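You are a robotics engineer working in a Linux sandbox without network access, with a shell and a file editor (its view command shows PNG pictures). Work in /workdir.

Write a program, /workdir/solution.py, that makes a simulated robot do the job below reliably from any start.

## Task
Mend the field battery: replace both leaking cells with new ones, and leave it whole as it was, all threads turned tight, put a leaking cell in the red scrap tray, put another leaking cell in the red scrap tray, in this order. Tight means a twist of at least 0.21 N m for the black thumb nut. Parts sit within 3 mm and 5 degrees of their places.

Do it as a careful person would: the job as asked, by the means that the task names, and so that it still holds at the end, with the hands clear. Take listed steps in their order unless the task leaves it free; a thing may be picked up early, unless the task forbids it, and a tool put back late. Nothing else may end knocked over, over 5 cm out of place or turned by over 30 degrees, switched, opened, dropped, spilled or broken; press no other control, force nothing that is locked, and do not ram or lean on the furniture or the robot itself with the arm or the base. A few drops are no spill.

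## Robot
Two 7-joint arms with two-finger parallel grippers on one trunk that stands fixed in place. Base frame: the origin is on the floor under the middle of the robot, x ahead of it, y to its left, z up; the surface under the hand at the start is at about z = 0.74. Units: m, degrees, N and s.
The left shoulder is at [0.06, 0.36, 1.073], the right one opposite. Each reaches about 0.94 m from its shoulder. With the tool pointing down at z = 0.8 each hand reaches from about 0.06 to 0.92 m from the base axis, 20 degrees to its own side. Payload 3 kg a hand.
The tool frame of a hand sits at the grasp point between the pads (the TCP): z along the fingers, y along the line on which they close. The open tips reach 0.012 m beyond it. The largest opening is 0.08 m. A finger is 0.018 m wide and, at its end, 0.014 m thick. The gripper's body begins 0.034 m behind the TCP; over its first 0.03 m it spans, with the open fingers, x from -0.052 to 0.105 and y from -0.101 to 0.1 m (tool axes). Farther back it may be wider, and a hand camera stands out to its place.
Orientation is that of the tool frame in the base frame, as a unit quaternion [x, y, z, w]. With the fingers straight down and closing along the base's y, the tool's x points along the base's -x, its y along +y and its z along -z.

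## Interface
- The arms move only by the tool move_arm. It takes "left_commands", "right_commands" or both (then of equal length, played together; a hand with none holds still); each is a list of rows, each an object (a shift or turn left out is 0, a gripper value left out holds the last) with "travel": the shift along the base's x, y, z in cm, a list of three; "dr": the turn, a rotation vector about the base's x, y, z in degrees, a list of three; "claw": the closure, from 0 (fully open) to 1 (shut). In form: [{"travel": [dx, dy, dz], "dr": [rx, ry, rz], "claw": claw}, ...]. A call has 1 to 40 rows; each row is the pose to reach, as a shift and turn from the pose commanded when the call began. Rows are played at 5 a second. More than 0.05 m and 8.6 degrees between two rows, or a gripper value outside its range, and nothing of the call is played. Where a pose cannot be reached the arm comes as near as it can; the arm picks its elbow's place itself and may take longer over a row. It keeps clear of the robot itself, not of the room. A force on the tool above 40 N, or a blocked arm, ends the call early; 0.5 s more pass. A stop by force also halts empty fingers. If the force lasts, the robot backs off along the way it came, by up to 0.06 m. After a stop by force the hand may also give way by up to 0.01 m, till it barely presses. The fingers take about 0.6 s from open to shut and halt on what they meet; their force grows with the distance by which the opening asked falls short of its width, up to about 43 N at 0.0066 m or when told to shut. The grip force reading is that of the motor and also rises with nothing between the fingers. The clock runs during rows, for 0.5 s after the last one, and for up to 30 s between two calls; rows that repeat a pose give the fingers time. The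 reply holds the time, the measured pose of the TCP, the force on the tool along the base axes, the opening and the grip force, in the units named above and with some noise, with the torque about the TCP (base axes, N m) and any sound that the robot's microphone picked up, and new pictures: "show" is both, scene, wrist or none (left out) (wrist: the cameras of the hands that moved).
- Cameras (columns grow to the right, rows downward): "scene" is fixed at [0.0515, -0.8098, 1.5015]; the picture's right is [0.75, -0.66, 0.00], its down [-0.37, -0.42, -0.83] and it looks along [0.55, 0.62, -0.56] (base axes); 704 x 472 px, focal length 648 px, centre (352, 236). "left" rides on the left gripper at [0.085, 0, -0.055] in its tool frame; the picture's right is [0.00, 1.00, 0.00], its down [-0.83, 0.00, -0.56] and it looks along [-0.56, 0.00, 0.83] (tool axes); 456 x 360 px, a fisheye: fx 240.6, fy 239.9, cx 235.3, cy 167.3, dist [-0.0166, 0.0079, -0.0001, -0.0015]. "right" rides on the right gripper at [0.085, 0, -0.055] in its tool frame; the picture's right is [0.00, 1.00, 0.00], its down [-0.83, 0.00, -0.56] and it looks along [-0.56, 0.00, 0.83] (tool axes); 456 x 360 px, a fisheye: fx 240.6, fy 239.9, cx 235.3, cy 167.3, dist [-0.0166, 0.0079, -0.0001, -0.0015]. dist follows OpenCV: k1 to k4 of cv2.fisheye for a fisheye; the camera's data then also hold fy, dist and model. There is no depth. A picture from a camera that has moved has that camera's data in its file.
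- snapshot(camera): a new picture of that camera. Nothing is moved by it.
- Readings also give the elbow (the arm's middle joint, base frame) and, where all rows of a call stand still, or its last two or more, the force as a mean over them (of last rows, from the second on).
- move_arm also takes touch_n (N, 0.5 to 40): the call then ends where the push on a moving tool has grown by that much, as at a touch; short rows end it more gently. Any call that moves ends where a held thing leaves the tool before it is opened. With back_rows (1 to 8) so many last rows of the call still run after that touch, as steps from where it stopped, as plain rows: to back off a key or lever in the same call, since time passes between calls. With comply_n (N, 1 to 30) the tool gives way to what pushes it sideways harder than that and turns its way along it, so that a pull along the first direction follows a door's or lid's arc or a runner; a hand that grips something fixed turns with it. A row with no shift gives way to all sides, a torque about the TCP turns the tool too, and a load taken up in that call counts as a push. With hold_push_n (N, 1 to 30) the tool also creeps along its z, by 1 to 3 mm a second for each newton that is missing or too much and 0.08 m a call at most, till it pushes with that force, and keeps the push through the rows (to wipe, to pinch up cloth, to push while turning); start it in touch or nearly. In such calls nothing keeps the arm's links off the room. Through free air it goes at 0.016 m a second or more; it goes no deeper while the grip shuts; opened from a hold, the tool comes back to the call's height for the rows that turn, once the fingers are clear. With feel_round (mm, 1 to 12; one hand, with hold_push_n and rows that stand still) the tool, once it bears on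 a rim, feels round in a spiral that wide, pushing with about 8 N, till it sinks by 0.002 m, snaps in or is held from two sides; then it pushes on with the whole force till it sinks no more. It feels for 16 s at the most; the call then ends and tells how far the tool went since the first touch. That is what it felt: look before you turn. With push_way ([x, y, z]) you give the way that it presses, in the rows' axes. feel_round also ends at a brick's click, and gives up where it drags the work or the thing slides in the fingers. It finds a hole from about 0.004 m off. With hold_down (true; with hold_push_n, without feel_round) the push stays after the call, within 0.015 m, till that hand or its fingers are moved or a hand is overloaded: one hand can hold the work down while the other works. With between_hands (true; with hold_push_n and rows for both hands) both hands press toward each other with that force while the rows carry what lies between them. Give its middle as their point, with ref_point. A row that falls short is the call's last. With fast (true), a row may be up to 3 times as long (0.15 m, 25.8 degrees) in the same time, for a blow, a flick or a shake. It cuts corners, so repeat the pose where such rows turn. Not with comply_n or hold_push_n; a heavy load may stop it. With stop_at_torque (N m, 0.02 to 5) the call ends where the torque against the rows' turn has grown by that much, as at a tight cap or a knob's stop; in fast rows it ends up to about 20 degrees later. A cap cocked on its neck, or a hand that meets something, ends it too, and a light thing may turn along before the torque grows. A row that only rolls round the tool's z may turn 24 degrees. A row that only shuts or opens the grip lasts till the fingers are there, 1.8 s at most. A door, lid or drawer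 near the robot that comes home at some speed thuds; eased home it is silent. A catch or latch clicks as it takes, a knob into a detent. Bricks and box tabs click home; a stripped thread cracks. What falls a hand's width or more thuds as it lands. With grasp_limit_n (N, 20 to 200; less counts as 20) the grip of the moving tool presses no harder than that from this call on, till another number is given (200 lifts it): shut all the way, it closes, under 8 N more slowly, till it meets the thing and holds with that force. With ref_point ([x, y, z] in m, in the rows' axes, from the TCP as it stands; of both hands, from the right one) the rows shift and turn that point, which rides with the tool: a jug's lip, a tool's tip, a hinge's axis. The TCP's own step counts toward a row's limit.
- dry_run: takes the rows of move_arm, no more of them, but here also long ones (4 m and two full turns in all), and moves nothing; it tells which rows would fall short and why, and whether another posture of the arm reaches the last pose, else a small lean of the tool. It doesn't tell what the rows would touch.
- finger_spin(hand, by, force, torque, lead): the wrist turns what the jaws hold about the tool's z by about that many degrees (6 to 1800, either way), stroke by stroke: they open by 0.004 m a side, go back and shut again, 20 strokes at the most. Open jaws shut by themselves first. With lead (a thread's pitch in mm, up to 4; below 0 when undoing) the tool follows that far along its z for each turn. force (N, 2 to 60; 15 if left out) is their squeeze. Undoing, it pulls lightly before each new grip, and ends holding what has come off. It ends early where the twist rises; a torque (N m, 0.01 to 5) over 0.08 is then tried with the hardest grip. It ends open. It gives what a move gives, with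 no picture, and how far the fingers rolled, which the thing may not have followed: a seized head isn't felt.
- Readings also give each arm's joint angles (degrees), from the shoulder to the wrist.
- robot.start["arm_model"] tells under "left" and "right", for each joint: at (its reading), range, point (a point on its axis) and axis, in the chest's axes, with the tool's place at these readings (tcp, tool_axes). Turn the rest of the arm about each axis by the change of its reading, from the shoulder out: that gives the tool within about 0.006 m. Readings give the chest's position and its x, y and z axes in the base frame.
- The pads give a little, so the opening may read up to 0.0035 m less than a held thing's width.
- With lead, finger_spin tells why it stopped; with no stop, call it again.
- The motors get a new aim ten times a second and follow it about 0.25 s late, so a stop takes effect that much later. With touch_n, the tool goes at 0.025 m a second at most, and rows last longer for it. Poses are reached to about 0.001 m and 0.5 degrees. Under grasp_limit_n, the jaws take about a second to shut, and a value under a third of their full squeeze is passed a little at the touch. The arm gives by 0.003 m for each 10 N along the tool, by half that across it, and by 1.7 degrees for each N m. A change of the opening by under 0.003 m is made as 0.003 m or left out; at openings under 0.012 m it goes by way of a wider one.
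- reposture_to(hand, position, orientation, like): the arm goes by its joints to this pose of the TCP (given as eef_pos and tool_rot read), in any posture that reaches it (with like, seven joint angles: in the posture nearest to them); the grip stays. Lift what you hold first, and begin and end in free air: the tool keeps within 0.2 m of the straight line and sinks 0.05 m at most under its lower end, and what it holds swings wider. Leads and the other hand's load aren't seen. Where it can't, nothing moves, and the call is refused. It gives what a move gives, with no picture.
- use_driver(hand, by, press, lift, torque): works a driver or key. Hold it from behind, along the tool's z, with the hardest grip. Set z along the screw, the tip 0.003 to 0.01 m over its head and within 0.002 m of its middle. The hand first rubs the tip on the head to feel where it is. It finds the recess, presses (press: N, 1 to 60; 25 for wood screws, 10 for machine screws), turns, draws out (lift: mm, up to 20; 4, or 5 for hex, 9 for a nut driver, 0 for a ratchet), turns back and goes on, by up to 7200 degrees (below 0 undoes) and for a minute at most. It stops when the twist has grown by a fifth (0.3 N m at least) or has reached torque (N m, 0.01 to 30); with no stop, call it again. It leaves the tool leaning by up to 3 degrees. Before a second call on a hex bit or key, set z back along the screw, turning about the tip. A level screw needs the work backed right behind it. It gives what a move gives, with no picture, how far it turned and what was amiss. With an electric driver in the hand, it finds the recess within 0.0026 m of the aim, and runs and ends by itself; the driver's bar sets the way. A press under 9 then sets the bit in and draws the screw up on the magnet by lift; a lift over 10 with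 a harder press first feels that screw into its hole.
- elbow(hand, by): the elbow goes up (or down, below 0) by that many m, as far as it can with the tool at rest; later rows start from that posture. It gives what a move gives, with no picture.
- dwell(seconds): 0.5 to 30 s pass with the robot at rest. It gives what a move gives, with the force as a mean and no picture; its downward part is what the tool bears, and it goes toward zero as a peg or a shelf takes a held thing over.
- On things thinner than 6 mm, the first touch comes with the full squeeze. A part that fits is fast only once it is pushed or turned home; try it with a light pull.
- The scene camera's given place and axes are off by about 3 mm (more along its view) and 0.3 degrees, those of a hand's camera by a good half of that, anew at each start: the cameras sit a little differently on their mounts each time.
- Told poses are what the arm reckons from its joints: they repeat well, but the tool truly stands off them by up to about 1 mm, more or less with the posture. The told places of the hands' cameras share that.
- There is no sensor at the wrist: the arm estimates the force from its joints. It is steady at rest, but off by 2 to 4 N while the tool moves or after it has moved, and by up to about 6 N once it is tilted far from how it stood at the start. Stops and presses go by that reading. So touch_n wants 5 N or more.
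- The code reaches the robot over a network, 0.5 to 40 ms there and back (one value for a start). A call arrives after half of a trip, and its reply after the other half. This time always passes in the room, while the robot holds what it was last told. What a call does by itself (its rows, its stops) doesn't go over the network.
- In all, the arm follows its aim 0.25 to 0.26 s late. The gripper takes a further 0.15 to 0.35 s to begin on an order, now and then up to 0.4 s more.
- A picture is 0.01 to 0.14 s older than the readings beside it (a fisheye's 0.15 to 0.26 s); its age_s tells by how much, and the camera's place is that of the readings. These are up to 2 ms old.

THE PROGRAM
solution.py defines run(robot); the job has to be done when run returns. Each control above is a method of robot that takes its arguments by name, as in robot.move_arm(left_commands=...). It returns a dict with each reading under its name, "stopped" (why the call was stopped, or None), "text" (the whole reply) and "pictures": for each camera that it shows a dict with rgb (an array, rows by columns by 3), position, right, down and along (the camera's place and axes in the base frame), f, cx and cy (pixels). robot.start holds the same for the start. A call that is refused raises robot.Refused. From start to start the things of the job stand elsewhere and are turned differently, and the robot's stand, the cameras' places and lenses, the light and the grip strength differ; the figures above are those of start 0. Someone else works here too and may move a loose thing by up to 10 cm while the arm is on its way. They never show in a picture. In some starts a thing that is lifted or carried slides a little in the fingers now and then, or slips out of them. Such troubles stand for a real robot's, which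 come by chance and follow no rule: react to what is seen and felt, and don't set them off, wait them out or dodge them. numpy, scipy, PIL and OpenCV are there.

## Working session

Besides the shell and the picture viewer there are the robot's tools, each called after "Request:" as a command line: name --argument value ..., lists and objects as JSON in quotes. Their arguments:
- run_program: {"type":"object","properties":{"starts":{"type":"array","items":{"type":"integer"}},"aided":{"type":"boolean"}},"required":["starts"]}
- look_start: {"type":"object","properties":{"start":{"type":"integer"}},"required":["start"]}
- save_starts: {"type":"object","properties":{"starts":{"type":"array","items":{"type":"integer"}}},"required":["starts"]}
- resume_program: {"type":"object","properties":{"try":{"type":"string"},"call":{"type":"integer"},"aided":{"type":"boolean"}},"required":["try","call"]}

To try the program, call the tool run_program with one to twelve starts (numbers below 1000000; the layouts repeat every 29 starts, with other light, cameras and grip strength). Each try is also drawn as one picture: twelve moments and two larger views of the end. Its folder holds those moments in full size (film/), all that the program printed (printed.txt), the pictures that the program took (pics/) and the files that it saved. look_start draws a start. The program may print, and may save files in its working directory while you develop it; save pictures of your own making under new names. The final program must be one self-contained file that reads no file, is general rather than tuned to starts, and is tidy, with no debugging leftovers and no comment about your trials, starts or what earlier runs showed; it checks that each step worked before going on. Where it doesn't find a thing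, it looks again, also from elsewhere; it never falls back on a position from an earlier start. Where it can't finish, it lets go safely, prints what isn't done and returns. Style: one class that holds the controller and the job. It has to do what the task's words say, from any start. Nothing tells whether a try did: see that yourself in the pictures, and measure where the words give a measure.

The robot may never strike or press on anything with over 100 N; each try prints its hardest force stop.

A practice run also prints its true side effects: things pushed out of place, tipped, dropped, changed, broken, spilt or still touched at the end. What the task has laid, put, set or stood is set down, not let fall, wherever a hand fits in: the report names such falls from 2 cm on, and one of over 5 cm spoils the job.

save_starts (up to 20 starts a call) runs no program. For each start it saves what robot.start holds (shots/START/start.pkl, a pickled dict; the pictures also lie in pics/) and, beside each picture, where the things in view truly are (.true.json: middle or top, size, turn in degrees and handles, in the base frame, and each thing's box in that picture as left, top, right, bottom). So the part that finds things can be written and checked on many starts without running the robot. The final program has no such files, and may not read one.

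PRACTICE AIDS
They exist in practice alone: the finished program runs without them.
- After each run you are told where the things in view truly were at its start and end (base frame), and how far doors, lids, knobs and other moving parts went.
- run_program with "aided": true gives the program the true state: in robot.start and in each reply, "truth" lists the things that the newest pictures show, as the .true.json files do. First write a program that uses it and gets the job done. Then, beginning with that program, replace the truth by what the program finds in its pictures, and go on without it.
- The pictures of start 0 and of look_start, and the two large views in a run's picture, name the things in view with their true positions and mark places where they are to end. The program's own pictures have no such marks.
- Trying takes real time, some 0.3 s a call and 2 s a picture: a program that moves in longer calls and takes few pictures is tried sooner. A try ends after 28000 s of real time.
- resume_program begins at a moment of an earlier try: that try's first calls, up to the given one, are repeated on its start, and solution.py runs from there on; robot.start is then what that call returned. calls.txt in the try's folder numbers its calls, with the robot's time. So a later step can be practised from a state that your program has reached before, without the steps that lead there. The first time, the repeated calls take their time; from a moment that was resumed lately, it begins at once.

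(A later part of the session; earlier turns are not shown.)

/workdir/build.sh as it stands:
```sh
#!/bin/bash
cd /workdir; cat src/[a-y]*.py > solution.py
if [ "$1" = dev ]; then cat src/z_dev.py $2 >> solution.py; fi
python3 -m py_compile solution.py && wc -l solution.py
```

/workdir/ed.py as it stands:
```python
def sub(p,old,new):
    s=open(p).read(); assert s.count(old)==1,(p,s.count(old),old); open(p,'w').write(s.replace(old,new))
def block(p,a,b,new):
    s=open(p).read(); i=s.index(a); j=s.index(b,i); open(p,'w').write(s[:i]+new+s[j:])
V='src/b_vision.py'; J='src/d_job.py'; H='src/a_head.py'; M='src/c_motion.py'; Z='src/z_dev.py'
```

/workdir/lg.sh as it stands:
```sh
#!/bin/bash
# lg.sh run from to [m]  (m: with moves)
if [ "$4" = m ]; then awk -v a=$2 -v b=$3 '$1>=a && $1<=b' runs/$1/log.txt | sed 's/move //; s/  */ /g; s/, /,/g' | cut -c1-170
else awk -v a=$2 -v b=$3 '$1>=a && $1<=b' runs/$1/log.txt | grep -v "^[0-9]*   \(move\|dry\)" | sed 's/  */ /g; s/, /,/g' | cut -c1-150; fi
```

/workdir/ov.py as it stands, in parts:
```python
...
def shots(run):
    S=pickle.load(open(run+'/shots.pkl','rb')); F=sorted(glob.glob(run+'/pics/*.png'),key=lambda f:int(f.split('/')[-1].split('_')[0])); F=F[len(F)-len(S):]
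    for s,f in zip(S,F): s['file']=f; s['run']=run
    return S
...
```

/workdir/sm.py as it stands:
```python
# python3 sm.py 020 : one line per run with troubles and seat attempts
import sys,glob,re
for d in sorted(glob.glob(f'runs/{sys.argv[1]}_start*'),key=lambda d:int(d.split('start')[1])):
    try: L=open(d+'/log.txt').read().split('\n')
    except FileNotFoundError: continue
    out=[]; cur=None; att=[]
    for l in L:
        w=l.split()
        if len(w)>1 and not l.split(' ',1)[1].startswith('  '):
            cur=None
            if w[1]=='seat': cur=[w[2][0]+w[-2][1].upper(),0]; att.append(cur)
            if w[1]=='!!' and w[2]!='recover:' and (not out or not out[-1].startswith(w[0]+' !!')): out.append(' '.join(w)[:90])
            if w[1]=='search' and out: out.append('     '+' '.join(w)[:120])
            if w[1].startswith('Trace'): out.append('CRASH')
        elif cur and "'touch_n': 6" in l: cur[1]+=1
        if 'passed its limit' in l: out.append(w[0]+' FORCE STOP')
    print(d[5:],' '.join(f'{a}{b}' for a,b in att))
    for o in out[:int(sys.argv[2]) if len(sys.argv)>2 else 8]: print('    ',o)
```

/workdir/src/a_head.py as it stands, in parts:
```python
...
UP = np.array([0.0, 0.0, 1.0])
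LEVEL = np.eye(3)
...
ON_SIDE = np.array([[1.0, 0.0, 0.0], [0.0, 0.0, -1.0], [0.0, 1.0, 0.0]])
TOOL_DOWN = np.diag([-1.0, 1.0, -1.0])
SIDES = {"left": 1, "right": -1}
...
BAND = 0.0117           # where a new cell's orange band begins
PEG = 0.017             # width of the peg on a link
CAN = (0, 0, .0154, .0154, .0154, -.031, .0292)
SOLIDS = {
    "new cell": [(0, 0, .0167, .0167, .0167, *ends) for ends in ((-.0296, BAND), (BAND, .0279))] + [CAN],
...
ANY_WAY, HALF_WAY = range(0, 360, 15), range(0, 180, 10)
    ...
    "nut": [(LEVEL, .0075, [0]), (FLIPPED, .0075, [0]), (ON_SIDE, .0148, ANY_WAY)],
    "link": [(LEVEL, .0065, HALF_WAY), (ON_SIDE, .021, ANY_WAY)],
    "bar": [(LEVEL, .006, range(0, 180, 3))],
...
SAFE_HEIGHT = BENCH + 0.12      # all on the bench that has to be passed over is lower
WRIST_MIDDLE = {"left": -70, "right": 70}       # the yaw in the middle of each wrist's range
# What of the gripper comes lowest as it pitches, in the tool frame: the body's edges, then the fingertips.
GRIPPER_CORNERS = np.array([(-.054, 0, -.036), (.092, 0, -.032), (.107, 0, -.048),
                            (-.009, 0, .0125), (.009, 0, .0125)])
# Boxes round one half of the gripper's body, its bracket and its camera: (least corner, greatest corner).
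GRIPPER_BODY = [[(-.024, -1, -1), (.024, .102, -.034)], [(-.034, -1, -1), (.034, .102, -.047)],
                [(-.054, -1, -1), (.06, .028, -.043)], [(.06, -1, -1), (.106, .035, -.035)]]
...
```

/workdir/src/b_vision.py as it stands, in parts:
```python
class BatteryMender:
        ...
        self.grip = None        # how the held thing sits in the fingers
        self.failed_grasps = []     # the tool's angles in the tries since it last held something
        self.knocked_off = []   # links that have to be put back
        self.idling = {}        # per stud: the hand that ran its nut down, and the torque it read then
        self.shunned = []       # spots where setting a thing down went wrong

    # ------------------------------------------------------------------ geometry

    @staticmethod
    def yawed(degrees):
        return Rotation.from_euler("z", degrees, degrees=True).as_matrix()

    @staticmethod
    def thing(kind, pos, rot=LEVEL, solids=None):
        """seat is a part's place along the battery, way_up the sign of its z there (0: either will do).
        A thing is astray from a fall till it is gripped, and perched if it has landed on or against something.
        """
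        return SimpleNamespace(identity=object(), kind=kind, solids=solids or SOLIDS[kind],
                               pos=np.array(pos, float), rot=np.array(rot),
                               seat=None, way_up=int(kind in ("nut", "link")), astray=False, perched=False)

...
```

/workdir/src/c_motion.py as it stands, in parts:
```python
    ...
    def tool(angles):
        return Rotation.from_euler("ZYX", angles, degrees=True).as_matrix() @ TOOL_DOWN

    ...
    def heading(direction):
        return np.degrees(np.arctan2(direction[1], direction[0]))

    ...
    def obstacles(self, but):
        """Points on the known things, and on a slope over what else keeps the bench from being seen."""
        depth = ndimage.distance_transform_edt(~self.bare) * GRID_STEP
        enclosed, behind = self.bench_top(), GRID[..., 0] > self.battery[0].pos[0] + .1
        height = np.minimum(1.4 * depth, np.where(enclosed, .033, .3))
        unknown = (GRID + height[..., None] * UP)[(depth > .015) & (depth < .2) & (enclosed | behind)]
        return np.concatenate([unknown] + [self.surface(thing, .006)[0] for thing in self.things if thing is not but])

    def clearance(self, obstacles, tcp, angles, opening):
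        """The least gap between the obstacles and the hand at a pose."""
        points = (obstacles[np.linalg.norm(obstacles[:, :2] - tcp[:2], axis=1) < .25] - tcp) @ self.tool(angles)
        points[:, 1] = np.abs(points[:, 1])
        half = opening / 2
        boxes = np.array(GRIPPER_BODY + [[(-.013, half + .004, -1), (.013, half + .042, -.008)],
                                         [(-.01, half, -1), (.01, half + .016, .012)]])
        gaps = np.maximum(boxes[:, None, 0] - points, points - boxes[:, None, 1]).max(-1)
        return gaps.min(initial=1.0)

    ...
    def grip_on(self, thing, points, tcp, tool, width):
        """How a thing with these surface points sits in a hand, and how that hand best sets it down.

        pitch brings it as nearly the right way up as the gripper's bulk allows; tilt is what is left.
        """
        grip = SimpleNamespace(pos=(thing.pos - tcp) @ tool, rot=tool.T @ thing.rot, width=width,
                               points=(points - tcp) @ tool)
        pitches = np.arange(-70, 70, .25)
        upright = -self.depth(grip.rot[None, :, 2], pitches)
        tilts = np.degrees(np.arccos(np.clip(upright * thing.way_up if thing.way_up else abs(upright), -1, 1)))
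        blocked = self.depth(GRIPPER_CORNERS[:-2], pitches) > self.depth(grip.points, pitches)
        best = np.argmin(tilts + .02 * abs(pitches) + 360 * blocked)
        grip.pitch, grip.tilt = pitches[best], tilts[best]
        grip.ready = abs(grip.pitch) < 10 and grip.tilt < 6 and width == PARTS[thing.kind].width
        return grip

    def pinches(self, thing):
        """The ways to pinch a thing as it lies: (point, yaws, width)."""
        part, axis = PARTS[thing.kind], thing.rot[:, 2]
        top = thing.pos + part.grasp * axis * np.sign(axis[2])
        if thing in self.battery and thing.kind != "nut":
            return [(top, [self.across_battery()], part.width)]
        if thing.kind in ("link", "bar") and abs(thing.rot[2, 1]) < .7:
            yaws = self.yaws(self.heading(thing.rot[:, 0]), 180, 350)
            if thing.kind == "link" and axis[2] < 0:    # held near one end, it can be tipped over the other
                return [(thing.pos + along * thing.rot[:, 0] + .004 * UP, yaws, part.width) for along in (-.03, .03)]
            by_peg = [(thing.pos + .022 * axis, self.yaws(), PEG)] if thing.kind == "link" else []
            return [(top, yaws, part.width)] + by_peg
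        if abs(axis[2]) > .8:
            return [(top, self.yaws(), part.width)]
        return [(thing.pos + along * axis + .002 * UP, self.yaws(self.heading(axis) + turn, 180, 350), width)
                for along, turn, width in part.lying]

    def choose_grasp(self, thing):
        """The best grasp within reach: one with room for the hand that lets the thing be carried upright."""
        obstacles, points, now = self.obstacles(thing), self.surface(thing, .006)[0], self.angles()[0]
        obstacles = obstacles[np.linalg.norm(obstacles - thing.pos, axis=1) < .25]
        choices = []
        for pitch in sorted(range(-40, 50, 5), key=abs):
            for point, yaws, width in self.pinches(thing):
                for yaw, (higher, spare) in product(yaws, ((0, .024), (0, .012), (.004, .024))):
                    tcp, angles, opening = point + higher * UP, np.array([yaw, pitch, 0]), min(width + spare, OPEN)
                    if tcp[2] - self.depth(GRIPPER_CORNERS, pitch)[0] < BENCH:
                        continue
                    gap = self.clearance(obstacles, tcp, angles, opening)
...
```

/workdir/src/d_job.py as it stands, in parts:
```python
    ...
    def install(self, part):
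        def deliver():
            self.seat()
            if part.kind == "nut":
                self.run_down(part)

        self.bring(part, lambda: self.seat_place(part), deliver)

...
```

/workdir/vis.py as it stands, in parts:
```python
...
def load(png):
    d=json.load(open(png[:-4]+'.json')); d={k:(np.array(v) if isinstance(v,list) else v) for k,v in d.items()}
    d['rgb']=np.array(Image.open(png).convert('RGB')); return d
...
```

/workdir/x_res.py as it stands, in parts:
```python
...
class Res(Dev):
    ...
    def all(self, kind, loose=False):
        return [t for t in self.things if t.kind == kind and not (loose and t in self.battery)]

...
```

Request:
run_program --starts '[25,26,27,28,30,31]' --aided true

```text
start 25: the program ran to its end; ended at 913 s after 610 calls; force stops 0; side effects: none; picture: runs/036_start25/film.png
truly, at the start (base frame, m): blue dry cell middle [0.685, 0.115, 0.778], turned -90.0 degrees; blue dry cell middle [0.685, 0.069, 0.778], turned -90.0 degrees; blue dry cell middle [0.536, -0.194, 0.77], turned -69.0 degrees; blue dry cell middle [0.723, -0.287, 0.776], turned -58.0 degrees; blue dry cell middle [0.685, -0.069, 0.778], turned -90.0 degrees; blue dry cell middle [0.685, -0.115, 0.778], turned -90.0 degrees; yellow cell link middle [0.685, 0.092, 0.819], turned -90.0 degrees; yellow cell link middle [0.685, 0.0, 0.819], turned -90.0 degrees; yellow cell link middle [0.685, -0.092, 0.819], turned -90.0 degrees; clamp bar middle [0.685, 0.0, 0.82], turned -90.0 degrees; black thumb nut middle [0.685, 0.16, 0.833], turned -90.0 degrees; black thumb nut middle [0.685, -0.16, 0.833], turned -90.0 degrees; leaking cell middle [0.685, 0.023, 0.778], turned -90.0 degrees; leaking cell middle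 [0.685, -0.023, 0.778], turned -90.0 degrees; cells scrap top [0.557, 0.301, 0.744], turned -120.0 degrees; red scrap tray middle [0.557, 0.301, 0.76], turned -120.0 degrees
truly, at the end (base frame, m): blue dry cell middle [0.687, 0.116, 0.778], turned -91.0 degrees; blue dry cell middle [0.686, 0.07, 0.778], turned -91.0 degrees; blue dry cell middle [0.686, 0.024, 0.778], turned 170.0 degrees; blue dry cell middle [0.686, -0.022, 0.778], turned -28.0 degrees; blue dry cell middle [0.685, -0.068, 0.778], turned -91.0 degrees; blue dry cell middle [0.684, -0.114, 0.778], turned -91.0 degrees; yellow cell link middle [0.687, 0.093, 0.819], turned -91.0 degrees; yellow cell link middle [0.686, 0.001, 0.819], turned -91.0 degrees; yellow cell link middle [0.685, -0.091, 0.819], turned -91.0 degrees; clamp bar middle [0.686, 0.001, 0.82], turned -91.0 degrees; black thumb nut middle [0.687, 0.161, 0.833], turned 99.0 degrees; black thumb nut middle [0.684, -0.159, 0.833], turned 53.0 degrees; leaking cell middle [0.568, 0.331, 0.774], turned -90.0 degrees; leaking cell middle [0.545, 0.283, 0.774], turned -43.0 degrees; cells scrap top [0.557, 0.301, 0.744], turned -120.0 degrees; red scrap tray middle [0.557, 0.301, 0.76], turned -120.0 degrees
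A nut is tight at 0.44 N m.
A nut is tight at 0.44 N m.
The battery is mended, both cells are in the tray.
t 913.1 cpu 32

start 26: the program ran to its end; ended at 912 s after 608 calls; force stops 0; side effects: none; picture: runs/036_start26/film.png
truly, at the start (base frame, m): blue dry cell middle [0.685, 0.115, 0.778], turned -90.0 degrees; blue dry cell middle [0.685, 0.069, 0.778], turned -90.0 degrees; blue dry cell middle [0.81, -0.266, 0.77], turned 178.0 degrees; blue dry cell middle [0.676, -0.262, 0.776], turned -106.0 degrees; blue dry cell middle [0.685, -0.069, 0.778], turned -90.0 degrees; blue dry cell middle [0.685, -0.115, 0.778], turned -90.0 degrees; yellow cell link middle [0.685, 0.092, 0.819], turned -90.0 degrees; yellow cell link middle [0.685, 0.0, 0.819], turned -90.0 degrees; yellow cell link middle [0.685, -0.092, 0.819], turned -90.0 degrees; clamp bar middle [0.685, 0.0, 0.82], turned -90.0 degrees; black thumb nut middle [0.685, 0.16, 0.833], turned -90.0 degrees; black thumb nut middle [0.685, -0.16, 0.833], turned -90.0 degrees; leaking cell middle [0.685, 0.023, 0.778], turned -90.0 degrees; leaking cell middle [0.685, -0.023, 0.778], turned -90.0 degrees; cells scrap top [0.644, 0.278, 0.744], turned -62.0 degrees; spare cell block middle [0.667, -0.293, 0.755], turned -106.0 degrees
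truly, at the end (base frame, m): blue dry cell middle [0.683, 0.117, 0.778], turned -90.0 degrees; blue dry cell middle [0.683, 0.071, 0.778], turned -90.0 degrees; blue dry cell middle [0.683, 0.024, 0.778], turned 179.0 degrees; blue dry cell middle [0.683, -0.021, 0.778], turned -75.0 degrees; blue dry cell middle [0.683, -0.067, 0.778], turned -90.0 degrees; blue dry cell middle [0.683, -0.113, 0.778], turned -90.0 degrees; yellow cell link middle [0.682, 0.094, 0.819], turned -90.0 degrees; yellow cell link middle [0.683, 0.002, 0.819], turned -90.0 degrees; yellow cell link middle [0.682, -0.09, 0.819], turned -90.0 degrees; clamp bar middle [0.682, 0.002, 0.82], turned -90.0 degrees; black thumb nut middle [0.683, 0.162, 0.833], turned 8.0 degrees; black thumb nut middle [0.683, -0.158, 0.833], turned 144.0 degrees; leaking cell middle [0.632, 0.302, 0.774], turned -75.0 degrees; leaking cell middle [0.657, 0.256, 0.774], turned -106.0 degrees; cells scrap top [0.644, 0.278, 0.744], turned -62.0 degrees; red scrap tray middle [0.644, 0.278, 0.76], turned -62.0 degrees
A nut is tight at 0.59 N m.
A nut is tight at 0.50 N m.
The battery is mended, both cells are in the tray.
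t 911.6 cpu 31

start 27: the program ran to its end; ended at 916 s after 621 calls; force stops 0; side effects: none; picture: runs/036_start27/film.png
truly, at the start (base frame, m): blue dry cell middle [0.635, 0.065, 0.778], turned -90.0 degrees; blue dry cell middle [0.635, 0.019, 0.778], turned -90.0 degrees; blue dry cell middle [0.642, -0.316, 0.77], turned 115.0 degrees; blue dry cell middle [0.511, -0.214, 0.776], turned -59.0 degrees; blue dry cell middle [0.635, -0.119, 0.778], turned -90.0 degrees; blue dry cell middle [0.635, -0.165, 0.778], turned -90.0 degrees; yellow cell link middle [0.635, 0.042, 0.819], turned -90.0 degrees; yellow cell link middle [0.635, -0.05, 0.819], turned -90.0 degrees; yellow cell link middle [0.635, -0.142, 0.819], turned -90.0 degrees; clamp bar middle [0.635, -0.05, 0.82], turned -90.0 degrees; black thumb nut middle [0.635, 0.11, 0.833], turned -90.0 degrees; black thumb nut middle [0.635, -0.21, 0.833], turned -90.0 degrees; leaking cell middle [0.635, -0.027, 0.778], turned -90.0 degrees; leaking cell middle [0.635, -0.073, 0.778], turned -90.0 degrees; cells scrap top [0.643, 0.234, 0.744], turned -70.0 degrees; spare cell block middle [0.528, -0.241, 0.755], turned -59.0 degrees
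truly, at the end (base frame, m): blue dry cell middle [0.635, 0.067, 0.778], turned -90.0 degrees; blue dry cell middle [0.634, 0.021, 0.778], turned -90.0 degrees; blue dry cell middle [0.635, -0.025, 0.778], turned 56.0 degrees; blue dry cell middle [0.634, -0.071, 0.778], turned -88.0 degrees; blue dry cell middle [0.634, -0.117, 0.778], turned -90.0 degrees; blue dry cell middle [0.634, -0.163, 0.778], turned -90.0 degrees; yellow cell link middle [0.634, 0.044, 0.819], turned -91.0 degrees; yellow cell link middle [0.634, -0.048, 0.819], turned -91.0 degrees; yellow cell link middle [0.633, -0.14, 0.819], turned -90.0 degrees; clamp bar middle [0.634, -0.048, 0.82], turned -90.0 degrees; black thumb nut middle [0.635, 0.112, 0.833], turned 10.0 degrees; black thumb nut middle [0.634, -0.208, 0.833], turned 128.0 degrees; leaking cell middle [0.633, 0.261, 0.774], turned -90.0 degrees; leaking cell middle [0.651, 0.206, 0.774], turned -60.0 degrees; cells scrap top [0.643, 0.234, 0.744], turned -70.0 degrees; spare cell block middle [0.528, -0.241, 0.755], turned -59.0 degrees
A nut is tight at 0.50 N m.
A nut is tight at 0.60 N m.
The battery is mended, both cells are in the tray.
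t 915.8 cpu 32

start 28: the program ran to its end; ended at 1015 s after 779 calls; force stops 0; side effects: none; picture: runs/036_start28/film.png
truly, at the start (base frame, m): blue dry cell middle [0.585, 0.115, 0.778], turned -90.0 degrees; blue dry cell middle [0.585, 0.069, 0.778], turned -90.0 degrees; blue dry cell middle [0.681, -0.099, 0.77], turned 31.0 degrees; blue dry cell middle [0.663, -0.265, 0.776], turned -107.0 degrees; blue dry cell middle [0.585, -0.069, 0.778], turned -90.0 degrees; blue dry cell middle [0.585, -0.115, 0.778], turned -90.0 degrees; yellow cell link middle [0.585, 0.092, 0.819], turned -90.0 degrees; yellow cell link middle [0.585, 0.0, 0.819], turned -90.0 degrees; yellow cell link middle [0.585, -0.092, 0.819], turned -90.0 degrees; clamp bar middle [0.585, 0.0, 0.82], turned -90.0 degrees; black thumb nut middle [0.585, 0.16, 0.833], turned -90.0 degrees; black thumb nut middle [0.585, -0.16, 0.833], turned -90.0 degrees; leaking cell middle [0.585, 0.023, 0.778], turned -90.0 degrees; leaking cell middle [0.585, -0.023, 0.778], turned -90.0 degrees; cells scrap top [0.52, 0.294, 0.744], turned -103.0 degrees; spare cell block middle [0.653, -0.296, 0.755], turned -107.0 degrees
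truly, at the end (base frame, m): blue dry cell middle [0.586, 0.116, 0.778], turned -91.0 degrees; blue dry cell middle [0.586, 0.07, 0.778], turned -90.0 degrees; blue dry cell middle [0.585, 0.024, 0.778], turned 4.0 degrees; blue dry cell middle [0.585, -0.022, 0.778], turned -75.0 degrees; blue dry cell middle [0.584, -0.068, 0.778], turned -91.0 degrees; blue dry cell middle [0.583, -0.114, 0.778], turned -91.0 degrees; yellow cell link middle [0.586, 0.093, 0.819], turned -90.0 degrees; yellow cell link middle [0.585, 0.001, 0.819], turned -90.0 degrees; yellow cell link middle [0.584, -0.091, 0.819], turned -91.0 degrees; clamp bar middle [0.585, 0.001, 0.82], turned -91.0 degrees; black thumb nut middle [0.586, 0.161, 0.833], turned 103.0 degrees; black thumb nut middle [0.583, -0.159, 0.833], turned 49.0 degrees; leaking cell middle [0.526, 0.319, 0.774], turned -90.0 degrees; leaking cell middle [0.512, 0.269, 0.774], turned -60.0 degrees; cells scrap top [0.52, 0.294, 0.744], turned -103.0 degrees; red scrap tray middle [0.52, 0.294, 0.76], turned -103.0 degrees
Trouble: the new cell slipped out of the fingers.
Trouble: the new cell does not come to rest where it should.
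Trouble: the new cell is not where it was.
A nut is tight at 0.43 N m.
A nut is tight at 0.41 N m.
The battery is mended, both cells are in the tray.
t 1014.9 cpu 43

start 30: the program ran to its end; ended at 956 s after 650 calls; force stops 0; side effects: none; picture: runs/036_start30/film.png
truly, at the start (base frame, m): blue dry cell middle [0.585, 0.115, 0.778], turned -90.0 degrees; blue dry cell middle [0.585, 0.069, 0.778], turned -90.0 degrees; blue dry cell middle [0.591, -0.35, 0.77], turned -65.0 degrees; blue dry cell middle [0.511, -0.297, 0.776], turned -99.0 degrees; blue dry cell middle [0.585, -0.069, 0.778], turned -90.0 degrees; blue dry cell middle [0.585, -0.115, 0.778], turned -90.0 degrees; yellow cell link middle [0.585, 0.092, 0.819], turned -90.0 degrees; yellow cell link middle [0.585, 0.0, 0.819], turned -90.0 degrees; yellow cell link middle [0.585, -0.092, 0.819], turned -90.0 degrees; clamp bar middle [0.585, 0.0, 0.82], turned -90.0 degrees; black thumb nut middle [0.585, 0.16, 0.833], turned -90.0 degrees; black thumb nut middle [0.585, -0.16, 0.833], turned -90.0 degrees; leaking cell middle [0.585, 0.023, 0.778], turned -90.0 degrees; leaking cell middle [0.585, -0.023, 0.778], turned -90.0 degrees; cells scrap top [0.5, 0.282, 0.744], turned -123.0 degrees; spare cell block middle [0.506, -0.329, 0.755], turned -99.0 degrees
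truly, at the end (base frame, m): blue dry cell middle [0.584, 0.116, 0.778], turned -91.0 degrees; blue dry cell middle [0.584, 0.07, 0.778], turned -91.0 degrees; blue dry cell middle [0.583, 0.024, 0.778], turned -111.0 degrees; blue dry cell middle [0.583, -0.022, 0.778], turned -101.0 degrees; blue dry cell middle [0.583, -0.068, 0.778], turned -91.0 degrees; blue dry cell middle [0.582, -0.114, 0.778], turned -90.0 degrees; yellow cell link middle [0.585, 0.093, 0.819], turned -91.0 degrees; yellow cell link middle [0.584, 0.002, 0.819], turned -91.0 degrees; yellow cell link middle [0.583, -0.09, 0.819], turned -91.0 degrees; clamp bar middle [0.584, 0.001, 0.82], turned -90.0 degrees; black thumb nut middle [0.584, 0.161, 0.833], turned 101.0 degrees; black thumb nut middle [0.582, -0.159, 0.833], turned 44.0 degrees; leaking cell middle [0.512, 0.306, 0.774], turned -89.0 degrees; leaking cell middle [0.482, 0.263, 0.774], turned -45.0 degrees; cells scrap top [0.5, 0.282, 0.744], turned -123.0 degrees; spare cell block middle [0.505, -0.329, 0.755], turned -99.0 degrees
Trouble: the leaking cell slipped out of the fingers.
A nut is tight at 0.48 N m.
A nut is tight at 0.35 N m.
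The battery is mended, both cells are in the tray.
t 956.2 cpu 35

start 31: the program ran to its end; ended at 910 s after 607 calls; force stops 0; side effects: none; picture: runs/036_start31/film.png
truly, at the start (base frame, m): blue dry cell middle [0.635, 0.115, 0.778], turned -90.0 degrees; blue dry cell middle [0.635, 0.069, 0.778], turned -90.0 degrees; blue dry cell middle [0.701, -0.274, 0.77], turned -118.0 degrees; blue dry cell middle [0.589, -0.272, 0.776], turned -103.0 degrees; blue dry cell middle [0.635, -0.069, 0.778], turned -90.0 degrees; blue dry cell middle [0.635, -0.115, 0.778], turned -90.0 degrees; yellow cell link middle [0.635, 0.092, 0.819], turned -90.0 degrees; yellow cell link middle [0.635, 0.0, 0.819], turned -90.0 degrees; yellow cell link middle [0.635, -0.092, 0.819], turned -90.0 degrees; clamp bar middle [0.635, 0.0, 0.82], turned -90.0 degrees; black thumb nut middle [0.635, 0.16, 0.833], turned -90.0 degrees; black thumb nut middle [0.635, -0.16, 0.833], turned -90.0 degrees; leaking cell middle [0.635, 0.023, 0.778], turned -90.0 degrees; leaking cell middle [0.635, -0.023, 0.778], turned -90.0 degrees; cells scrap top [0.662, 0.292, 0.744], turned -126.0 degrees; red scrap tray middle [0.662, 0.292, 0.76], turned -126.0 degrees
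truly, at the end (base frame, m): blue dry cell middle [0.634, 0.116, 0.778], turned -90.0 degrees; blue dry cell middle [0.634, 0.07, 0.778], turned -90.0 degrees; blue dry cell middle [0.634, 0.024, 0.778], turned -118.0 degrees; blue dry cell middle [0.634, -0.022, 0.778], turned -103.0 degrees; blue dry cell middle [0.634, -0.068, 0.778], turned -90.0 degrees; blue dry cell middle [0.634, -0.114, 0.778], turned -90.0 degrees; yellow cell link middle [0.633, 0.093, 0.819], turned -90.0 degrees; yellow cell link middle [0.633, 0.001, 0.819], turned -90.0 degrees; yellow cell link middle [0.633, -0.091, 0.819], turned -91.0 degrees; clamp bar middle [0.633, 0.002, 0.82], turned -90.0 degrees; black thumb nut middle [0.634, 0.162, 0.833], turned -161.0 degrees; black thumb nut middle [0.634, -0.158, 0.833], turned 130.0 degrees; leaking cell middle [0.676, 0.317, 0.774], turned -105.0 degrees; leaking cell middle [0.643, 0.274, 0.774], turned -106.0 degrees; cells scrap top [0.662, 0.292, 0.744], turned -126.0 degrees; spare cell block middle [0.582, -0.303, 0.755], turned -103.0 degrees
A nut is tight at 0.45 N m.
A nut is tight at 0.49 N m.
The battery is mended, both cells are in the tray.
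t 909.8 cpu 30
```

```bash
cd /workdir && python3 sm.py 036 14
```

```text
036_start25 nR1 nL2 lL0 bL1 nL1 nR1
036_start26 nR1 nR1 lL0 bR1 nR1 nL1
036_start27 nR1 nR1 lR1 bR3 nR2 nL1
036_start28 nR1 nR0 nL2 lR1 bL1 nL1 nR1
     282 !! seat: the new cell slipped out of the fingers
          308 search new cell True 0.64 [0.6911, 0.063, 0.7565] up 0.00 err [1.1, 0.0, -0.5] tilt 90 2.7s
          313 search new cell False 0.61 [0.6912, 0.0632, 0.7565] up -0.00 err [1.2, 0.2, -0.5] tilt 90 0.2s
          316 search new cell False 0.54 [0.6909, 0.0633, 0.7565] up 0.00 err [0.9, 0.3, -0.5] tilt 90 0.2s
     398 !! park: the new cell does not come to rest where it should
          411 search new cell False 0.02 [0.7362, 0.4007, 0.773] up 1.00 err [-0.8, 17.7, 3.0] tilt 0 0.0s
     411 !! park: the new cell is not where it was
          437 search new cell True 0.83 [0.7374, 0.3824, 0.7702] up 1.00 err [0.4, -0.6, 0.2] tilt 0 1.0s
          442 search new cell False 0.85 [0.7375, 0.3824, 0.7695] up 1.00 err [0.5, -0.6, -0.5] tilt 0 0.2s
          445 search new cell False 0.89 [0.7375, 0.3827, 0.7706] up 1.00 err [0.5, -0.3, 0.6] tilt 0 0.2s
          493 search bar False 0.92 [0.4004, 0.0002, 0.746] up 1.00 err [1.4, 0.2, 0.0] tilt 0 0.2s
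          497 search bar False 0.96 [0.4002, -0.0001, 0.746] up 1.00 err [1.2, -0.1, 0.0] tilt 0 0.2s
          500 search bar False 0.87 [0.4002, 0.0001, 0.746] up 1.00 err [1.2, 0.1, 0.0] tilt 0 0.2s
036_start30 nR1 nR1 lR0 bL1 nL1 nR1
     221 !! park: the leaking cell slipped out of the fingers
          247 search leaking cell True 0.82 [0.3516, 0.3146, 0.7705] up 1.00 err [-0.4, -0.4, 0.5] tilt 180 1.6s
          252 search leaking cell False 0.78 [0.3518, 0.314, 0.7705] up 1.00 err [-0.2, -1.0, 0.5] tilt 180 0.2s
          255 search leaking cell False 0.82 [0.3524, 0.3134, 0.7705] up 1.00 err [0.4, -1.6, 0.5] tilt 180 0.2s
          354 search holder False 0.43 [0.5835, 0.0021, 0.74] up 1.00 0.7s
          363 search bar False 0.85 [0.4004, -0.0, 0.746] up 1.00 err [-0.6, -1.0, 0.0] tilt 0 0.2s
          367 search bar False 0.91 [0.4005, 0.0008, 0.746] up 1.00 err [-0.5, -0.2, 0.0] tilt 0 0.2s
          370 search bar False 0.89 [0.4004, 0.001, 0.746] up 1.00 err [-0.6, 0.0, 0.0] tilt 0 0.2s
          616 search tray False 0.49 [0.4973, 0.2838, 0.76] up 1.00 err [-2.7, 1.8, 0.0] tilt 0 0.1s
          639 search tray False 0.47 [0.4984, 0.2815, 0.76] up 1.00 err [-1.6, -0.5, 0.0] tilt 0 0.2s
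036_start31 nR1 nR1 lL1 bR1 nR1 nL1
```

View /workdir/runs/036_start28/film.png

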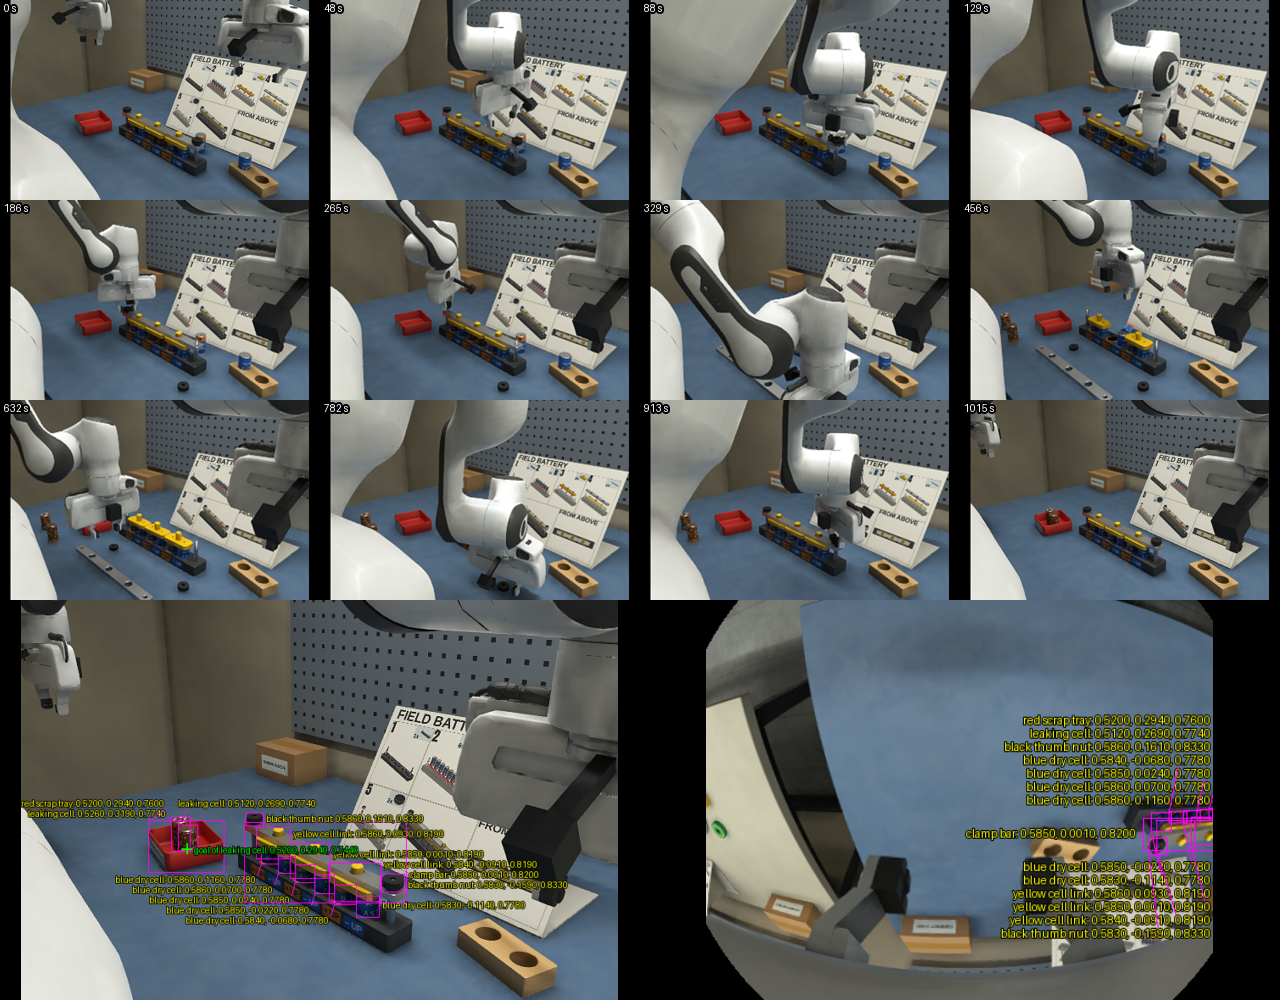

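```bash
cd /workdir && ./lg.sh 036_start28 308 412 | grep -v "look #" | cut -c1-140; ./lg.sh 036_start28 392 411 m | grep -v dry
```

```text
308 fit holder 0.81 at [0.5856,0.0006,0.74] h89.8 up 1.0 moved [2.0,-1.6,0.0] 
308 fit leaking cell 0.93 at [0.3628,0.2894,0.7705] h0.0 up -1.0 moved [-0.1,-0.8,0.0] err [-0.2,-0.6,0.5] tilt 180
308 fit leaking cell 0.85 at [0.3836,0.3992,0.7705] h-0.3 up 1.0 moved [-0.5,0.2,0.0] err [0.6,-0.8,0.5] tilt 0
308 fit link 0.82 at [0.4002,-0.2726,0.7465] h89.6 up 1.0 moved [-1.5,0.2,0.0] err [0.2,-1.6,-0.0] tilt 0
308 fit bar 0.71 at [0.4002,0.0,0.746] h89.4 up 1.0 moved [0.2,0.9,0.0] err [1.2,0.0,0.0] tilt 0
308 fit nut 0.92 at [0.4977,-0.1939,0.7475] h-160.4 up 1.0 moved [1.6,-1.2,0.0] err [0.7,-0.9,-0.5] tilt 0
308 fit nut 0.97 at [0.4809,0.0959,0.7475] h-30.6 up 1.0 moved [0.6,-0.5,0.0] err [0.9,-0.1,-0.5] tilt 0
308 fit tray 0.64 at [0.5184,0.2979,0.76] h77.9 up 1.0 moved [1.2,3.7,0.0] 
308 fit new cell 0.22 at [0.5855,0.0238,0.7754] h89.8 up 1.0 moved [-0.2,0.2,-2.9] err [0.5,45.8,-2.6] tilt 180
308 seated new cell False err [-1.4,-43.7,112.9] tilt 180
308 search new cell True 0.64 [0.6911,0.063,0.7565] up 0.00 err [1.1,0.0,-0.5] tilt 90 2.7s
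308 fit link 0.76 at [0.5852,-0.0914,0.8082] h89.3 up 1.0 moved [-0.0,0.0,0.7] err [0.3,-0.4,0.7] tilt 0
308 seated link True err [0.3,-0.4,-0.0] tilt 0
308 fit link 0.85 at [0.5861,0.0928,0.8076] h89.6 up 1.0 moved [0.1,0.2,0.1] err [1.0,-0.2,0.1] tilt 0
308 seated link True err [0.9,-0.4,-0.0] tilt 0
309 take new cell [left] t478.1
310 grasp [0.0,0.0,2.0] [-151.0,-5.0,0.0] w0.0328 o0.057 gap 0.005 easy False merit 0.010 1.0s
313 fit new cell 0.61 at [0.6912,0.0632,0.7565] h118.7 up -0.0 moved [0.1,0.2,0.0] err [1.2,0.2,-0.5] tilt 90
313 search new cell False 0.61 [0.6912,0.0632,0.7565] up -0.00 err [1.2,0.2,-0.5] tilt 90 0.2s
316 fit new cell 0.59 at [0.6909,0.0633,0.7565] h118.8 up 0.0 moved [-0.3,0.0,0.0] err [0.9,0.3,-0.5] tilt 90
316 search new cell False 0.54 [0.6909,0.0633,0.7565] up 0.00 err [0.9,0.3,-0.5] tilt 90 0.2s
319 fit new cell 0.31 at [0.6908,0.0629,0.7567] h118.8 up 0.0 moved [0.1,-0.8,0.2] err [0.8,-0.1,0.7] tilt 90
321 park new cell [left] t496.7
397 grip new cell 0.90 [-0.1,0.5,1.5] pitch 65.8 tilt 19.0 err [0.4,0.2,-0.5] tilt 19
398 !! park: the new cell does not come to rest where it should
398 recover new cell new cell [left] t507.2
399 park new cell [left] t508.5
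407 grip new cell 0.83 [-4.6,0.4,3.3] pitch 69.8 tilt 15.0 err [0.5,1.3,-1.1] tilt 21
411 fit new cell 0.04 at [0.7366,0.4022,0.7736] h179.6 up 1.0 moved [0.5,1.5,0.6] err [-0.4,19.2,3.6] tilt 0
411 search new cell False 0.02 [0.7362,0.4007,0.773] up 1.00 err [-0.8,17.7,3.0] tilt 0 0.0s
411 !! park: the new cell is not where it was
411 !! recover: the new cell is not where it was
411 recover new cell [left] t517.4
395 l t498.8 2r [0.0,0.0,1.41] -> [0.6903,0.063,0.8941] [-151.1,-5.3,-0.3] F[-0.6,-0.8,-2.5] T0.06 w0.0319 j7 -128.2 
396 l t501.9 13r [4.5,23.93,0.04] -> [0.7359,0.3029,0.8942] [-89.6,65.3,0.4] F[-0.6,1.2,-2.3] T0.01 w0.0319 j7 -58.3 
397 look #63
397 grip new cell 0.90 [-0.1,0.5,1.5] pitch 65.8 tilt 19.0 err [0.4,0.2,-0.5] tilt 19
398 l t507.2 23r [-0.04,-0.02,-11.16] {'touch_n': 8} -> [0.7379,0.3021,0.7989] [-89.1,65.4,0.7] F[-1.0,0.9,-0.8] T0.0 w0.0319 j7 -54.3 ['the left forearm leant on somethi
398 !! park: the new cell does not come to rest where it should
398 recover new cell new cell [left] t507.2
399 l t508.5 4r [0.0,0.0,9.6] -> [0.7382,0.3021,0.8946] [-89.5,65.4,0.5] F[0.3,1.0,-1.2] T-0.11 w0.0319 j7 -58.3 ['the left forearm leant on something,up to 5 N']
399 park new cell [left] t508.5
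406 l t510.1 4r [-0.27,9.66,0.0] -> [0.7351,0.3992,0.8954] [-90.0,65.7,-0.3] F[-0.1,-0.2,-2.3] T0.06 w0.0319 j7 -58.8 
407 look #64
407 grip new cell 0.83 [-4.6,0.4,3.3] pitch 69.8 tilt 15.0 err [0.5,1.3,-1.1] tilt 21
408 l t515.4 22r [0.05,-0.07,-10.84] {'touch_n': 8} -> [0.7357,0.3992,0.7924] [-89.4,69.4,0.7] F[-1.7,1.6,-0.4] T0.01 w0.0319 j7 -52.4 ['the left forearm leant on somethi
409 l t516.5 1r [] 0.39 -> [0.7357,0.3993,0.7924] [-89.7,69.5,0.4] F[-1.7,1.6,0.9] T0.02 w0.049 j7 -52.4 
410 l t517.4 2r [0.0,0.0,3.0] -> [0.7351,0.3992,0.8227] [-89.4,69.4,0.7] F[0.0,1.4,-0.2] T-0.12 w0.049 j7 -53.5 
411 look #65
411 fit new cell 0.04 at [0.7366,0.4022,0.7736] h179.6 up 1.0 moved [0.5,1.5,0.6] err [-0.4,19.2,3.6] tilt 0
411 search new cell False 0.02 [0.7362,0.4007,0.773] up 1.00 err [-0.8,17.7,3.0] tilt 0 0.0s
411 !! park: the new cell is not where it was
411 !! recover: the new cell is not where it was
411 recover new cell [left] t517.4
```

```bash
cd /workdir && grep -h "leant" runs/036_start28/log.txt | sed 's/.*\(\[.the\)/\1/' | cut -c1-300; echo; grep -c leant runs/0[23]*/log.txt | grep -v ":0"; awk '$1>=321 && $1<=395' runs/036_start28/log.txt | grep dry | sed 's/.*short: //' | cut -c1-150 | sed 's/[0-9.]\+/N/g' | sort | uniq -c
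```

```text
['the left forearm leant on something, up to 31 N', 'stopped in row 23 (left hand): the arm was blocked (forearm on something outside); the commanded pose is now the measured one']
['the left forearm leant on something, up to 5 N']
['the left forearm leant on something, up to 10 N', 'stopped in row 22 (left hand): the arm was blocked (forearm on something outside); the commanded pose is now the measured one']

runs/036_start28/log.txt:3
      1 row N, N (row N: the arm is stretched; short by N m and N degrees; no clear posture reaches the last pose from h
      2 row N, N (row N: the arm is stretched; short by N m and N degrees; no clear posture reaches the last pose from he
      1 row N, N, N (row N: the arm is stretched; short by N m and N degrees; another posture of the arm reaches the last 
      1 row N, N, N (row N: the arm is stretched; short by N m and N degrees; no clear posture reaches the last pose fro
      4 row N, N, N, N (row N: the arm is stretched; short by N m and N degrees; no clear posture reaches the last pos
     11 row N, N, N, N, N (row N: the arm is stretched; short by N m and N degrees; no clear posture reaches the last p
      6 row N, N, N, N, N (row N: the arm is stretched; short by N m and N degrees; no clear posture reaches the last po
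      1 row N, N, N, N, N, N (row N: the arm is stretched; short by N m and N degrees; another posture of the arm reache
     12 row N, N, N, N, N, N (row N: the arm is stretched; short by N m and N degrees; no clear posture reaches the las
     11 row N, N, N, N, N, N (row N: the arm is stretched; short by N m and N degrees; no clear posture reaches the last
      1 row N, N, N, N, N, N (row N: the arm is stretched; short by N m and N degrees; no clear posture reaches the last 
      7 row N, N, N, N, N, N, N (row N: the arm is stretched; short by N m and N degrees; no clear posture reaches the 
     13 row N, N, N, N, N, N, N (row N: the arm is stretched; short by N m and N degrees; no clear posture reaches the l
      1 row N, N, N, N, N, N, N (row N: the arm is stretched; short by N m and N degrees; no clear posture reaches the la
```

```bash
cd /workdir && python3 - <<'EOF'
import pickle, numpy as np
s=pickle.load(open('shots/0/start.pkl','rb'))
for h in ('left','right'):
    m=s['arm_model'][h]
    print(m.keys() if isinstance(m,dict) else type(m))
    for k,v in m.items():
        if isinstance(v,list) and isinstance(v[0],dict):
            for j in v: print('  ',j)
        else: print(k,v)
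EOF
```

```text
dict_keys(['at', 'range', 'point', 'axis', 'slides', 'tcp', 'tool_axes'])
at [13.23, -4.57, 4.85, 125.73, 0.44, 58.85, 17.81]
range [[-164.0, 164.0], [-99.0, 99.0], [-164.0, 164.0], [6.0, 174.0], [-164.0, 164.0], [-33.0, 179.0], [-209.0, 119.0]]
point [[0.06, 0.36, 0.0], [0.06, 0.36, 0.0], [0.0355, 0.3658, 0.315], [0.1137, 0.3402, 0.3215], [0.4669, 0.2259, 0.1933], [0.4669, 0.2259, 0.1933], [0.5506, 0.199, 0.0863]]
axis [[0.0, 0.0, -1.0], [0.2288, 0.9735, 0.0], [0.0775, -0.0182, -0.9968], [0.31, 0.9507, 0.0067], [-0.8145, 0.262, 0.5177], [0.3063, 0.9519, 0.0002], [0.0003, -0.0003, 1.0]]
slides [False, False, False, False, False, False, False]
tcp [0.5506, 0.199, -0.0137]
tool_axes [[-1.0, 0.0003, 0.0003], [0.0003, 1.0, 0.0003], [-0.0003, 0.0003, -1.0]]
dict_keys(['at', 'range', 'point', 'axis', 'slides', 'tcp', 'tool_axes'])
at [5.88, -17.5, 5.62, 142.02, 2.04, 55.37, 10.02]
range [[-164.0, 164.0], [-99.0, 99.0], [-164.0, 164.0], [6.0, 174.0], [-164.0, 164.0], [-33.0, 179.0], [-209.0, 119.0]]
point [[0.06, -0.36, 0.0], [0.06, -0.36, 0.0], [-0.0345, -0.3697, 0.3014], [0.0425, -0.3537, 0.3261], [0.3994, -0.2873, 0.176], [0.3994, -0.2873, 0.176], [0.4861, -0.2718, 0.0691]]
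axis [[0.0, 0.0, 1.0], [-0.1025, 0.9947, 0.0], [-0.2991, -0.0308, 0.9537], [-0.1949, 0.9804, -0.0294], [0.8106, 0.1441, -0.5676], [-0.1751, 0.9845, -0.0002], [0.0009, 0.0, -1.0]]
slides [False, False, False, False, False, False, False]
tcp [0.4862, -0.2719, -0.0309]
tool_axes [[-1.0, -0.0011, -0.0009], [-0.0011, 1.0, 0.0], [0.0009, 0.0, -1.0]]
```

```bash
cd /workdir && ls runs/036_start28 runs/036_start28/film; sed -n 395,400p runs/036_start28/calls.txt | cut -c1-250; cat mkres.py
```

```text
runs/036_start28:
bare.npy
calls.txt
film
film.png
log.txt
pics
printed.txt
shots.pkl
solution.py

runs/036_start28/film:
00_0s.png
01_48s.png
02_88s.png
03_129s.png
04_186s.png
05_265s.png
06_329s.png
07_456s.png
08_632s.png
09_782s.png
10_913s.png
11_1015s.png
395 498.8 s move_arm
396 501.9 s move_arm
397 501.9 s snapshot
398 507.2 s move_arm
399 508.5 s move_arm
400 508.6 s dry_run
# python3 mkres.py runs/X SHOT : x_res.py restores the model as it stood at that picture
import sys,pickle,base64,zlib,numpy as np
S=pickle.load(open(sys.argv[1]+'/shots.pkl','rb')); s=S[int(sys.argv[2])]
d=dict(things=[{k:(v.tolist() if isinstance(v,(np.ndarray,np.generic)) else v) for k,v in t.items() if k not in('identity','solids')} for t in s['things']],battery=s['battery'],hand=s['hand'],
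       mount={h:v.tolist() for h,v in s['mount'].items()},hue={h:v.tolist() for h,v in s['hue'].items()},bare=np.load(sys.argv[1]+'/bare.npy').tolist())
open('x_res.py','w').write(f'''

import base64, zlib
SAVED = pickle.loads(zlib.decompress(base64.b64decode({base64.b64encode(zlib.compress(pickle.dumps(d)))!r})))


class Res(Dev):
    def run(self):
        for d in SAVED["things"]:
            t = self.thing(d["kind"], d["pos"], d["rot"]); t.seat, t.way_up, t.astray, t.perched = d["seat"], d["way_up"], d["astray"], d["perched"]
            self.things.append(t)
        self.battery = [self.things[i] for i in SAVED["battery"]]; self.hand = SAVED["hand"]; self.bare = np.array(SAVED["bare"])
        self.mount = {{h: np.array(v) for h, v in SAVED["mount"].items()}}; self.bench_hue = {{h: np.array(v) for h, v in SAVED["hue"].items()}}
        self.tray = self.all("tray")[0]
        try:
            self.exp()
        except Exception:
            self.say(traceback.format_exc()); print(traceback.format_exc()[-600:])
        finally:
            pickle.dump([{{**s, "things": [vars(t) for t in s["things"]]}} for s in self.shots], open("shots.pkl", "wb"))
            np.save("bare.npy", self.bare)

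    def all(self, kind, loose=False):
        return [t for t in self.things if t.kind == kind and not (loose and t in self.battery)]

    def tell(self, tag=""):
        T = self.robot.snapshot(camera=self.hand)["truth"]; p = self.pose()[0]
        n = min([t for t in T if "nut" in t["name"]], key=lambda t: np.linalg.norm(t["centre"] - p), default={{}})
        b = [t for t in T if "bar" in t["name"]]
        print(tag, f"T {{self.torque():.2f}} nut {{n.get('yaw')}} {{n.get('foot_top_z')}} bar {{b[0]['foot_top_z'] if b else ''}}", flush=True)


def run(robot):
    Exp(robot).run()
''')
print('call',s['n'],'held',s['held'])
```

```bash
cd /workdir && python3 - <<'EOF'
from ed import *
block(H, "# What of the gripper comes lowest", "# Boxes round", '''# However the arm is bent, its wrist stays in a cylinder round the tool's z: (radius, where it begins).
WRIST = (.16, -.155)
# What of the hand comes lowest as it pitches, in the tool frame: the wrist, the body, then the fingertips.
GRIPPER_CORNERS = np.array([(-WRIST[0], 0, WRIST[1]), (WRIST[0], 0, WRIST[1]),
                            (-.054, 0, -.036), (.092, 0, -.032), (.107, 0, -.048),
                            (-.009, 0, .0125), (.009, 0, .0125)])
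''')
block(M, "        points = (obstacles[np.linalg.norm(obstacles[:, :2] - tcp[:2], axis=1) < .25]", "    @staticmethod\n    def depth", '''        obstacles = obstacles[np.linalg.norm(obstacles[:, :2] - tcp[:2], axis=1) < .3]
        x, y, z = ((obstacles - tcp) @ self.tool(angles)).T
        points, half = np.c_[x, np.abs(y), z], opening / 2
        boxes = np.array(GRIPPER_BODY + [[(-.013, half + .004, -1), (.013, half + .042, -.008)],
                                         [(-.01, half, -1), (.01, half + .016, .012)]])
        gaps = np.maximum(boxes[:, None, 0] - points, points - boxes[:, None, 1]).max(-1)
        to_wrist = np.maximum(np.hypot(x, y) - WRIST[0], z - WRIST[1])[obstacles[:, 2] < SAFE_HEIGHT]
        return min(gaps.min(initial=1.0), to_wrist.min(initial=1.0))

''')
sub(M, "obstacles = obstacles[np.linalg.norm(obstacles - thing.pos, axis=1) < .25]", "obstacles = obstacles[np.linalg.norm(obstacles - thing.pos, axis=1) < .3]")
sub(M, "pitches = np.arange(-70, 70, .25)", "pitches = np.arange(-55, 55, .25)")
EOF
./lg.sh 036_start28 282 300 | grep "look\|recover"; python3 - <<'EOF'
import pickle
S=pickle.load(open('/workdir/runs/036_start28/shots.pkl','rb'))
for i in range(48,62): print(i,S[i]['n'],S[i]['hand'],S[i]['held'],len(S[i]['things']))
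EOF
```

```text
282 recover new cell [right] t436.8
288 look #52
291 look #53
294 look #54
297 look #55
300 look #56
48 268 right None 16
49 273 right None 16
50 276 right None 16
51 279 right None 16
52 288 left None 16
53 291 left None 16
54 294 left None 16
55 297 left None 16
56 300 left None 16
57 302 left None 16
58 306 right None 16
59 308 right None 16
60 313 left None 16
61 316 left None 16
```

```bash
cd /workdir && cp x_exp.py x_exp_link.py && python3 - <<'EOF'
from ed import *
sub(H, '"link": [(LEVEL, .0065, HALF_WAY), (ON_SIDE, .021, ANY_WAY)],',
 '''"link": [(LEVEL, .0065, HALF_WAY), (ON_SIDE, .021, ANY_WAY),
             (ON_PEG_AND_SIDE, .0215, ANY_WAY), (ON_PEG_AND_END, .0287, ANY_WAY)],''')
sub(H, '''TOOL_DOWN =''', '''ON_PEG_AND_SIDE = Rotation.from_euler("x", 120, degrees=True).as_matrix()
ON_PEG_AND_END = Rotation.from_euler("y", 149, degrees=True).as_matrix()
TOOL_DOWN =''')
sub(M, '''        if abs(axis[2]) > .8:
''', '''        if thing.kind == "link" and axis[2] < -.25:     # the fingers stand it on its side
            yaws = self.yaws(self.heading(thing.rot[:, 0]), 180, 350)
            return [(thing.pos + along * thing.rot[:, 0] + .012 * UP, yaws, PLATE) for along in (-.024, .024)]
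        if abs(axis[2]) > .8:
''')
sub(H, '''PEG = 0.017             # width of the peg on a link
''', '''PEG = 0.017             # width of the peg on a link
PLATE = 0.0126          # thickness of a link
''')
EOF
python3 mkres.py runs/036_start28 60; cat > x_exp.py <<'EOF'


class Exp(Res):
    def exp(self):
        cell = [t for t in self.all("new cell", True) if t.seat is not None][0]
        self.install(cell)
EOF
./build.sh dev "x_res.py x_exp.py"
```

```text
call 313 held None
1624 solution.py
```

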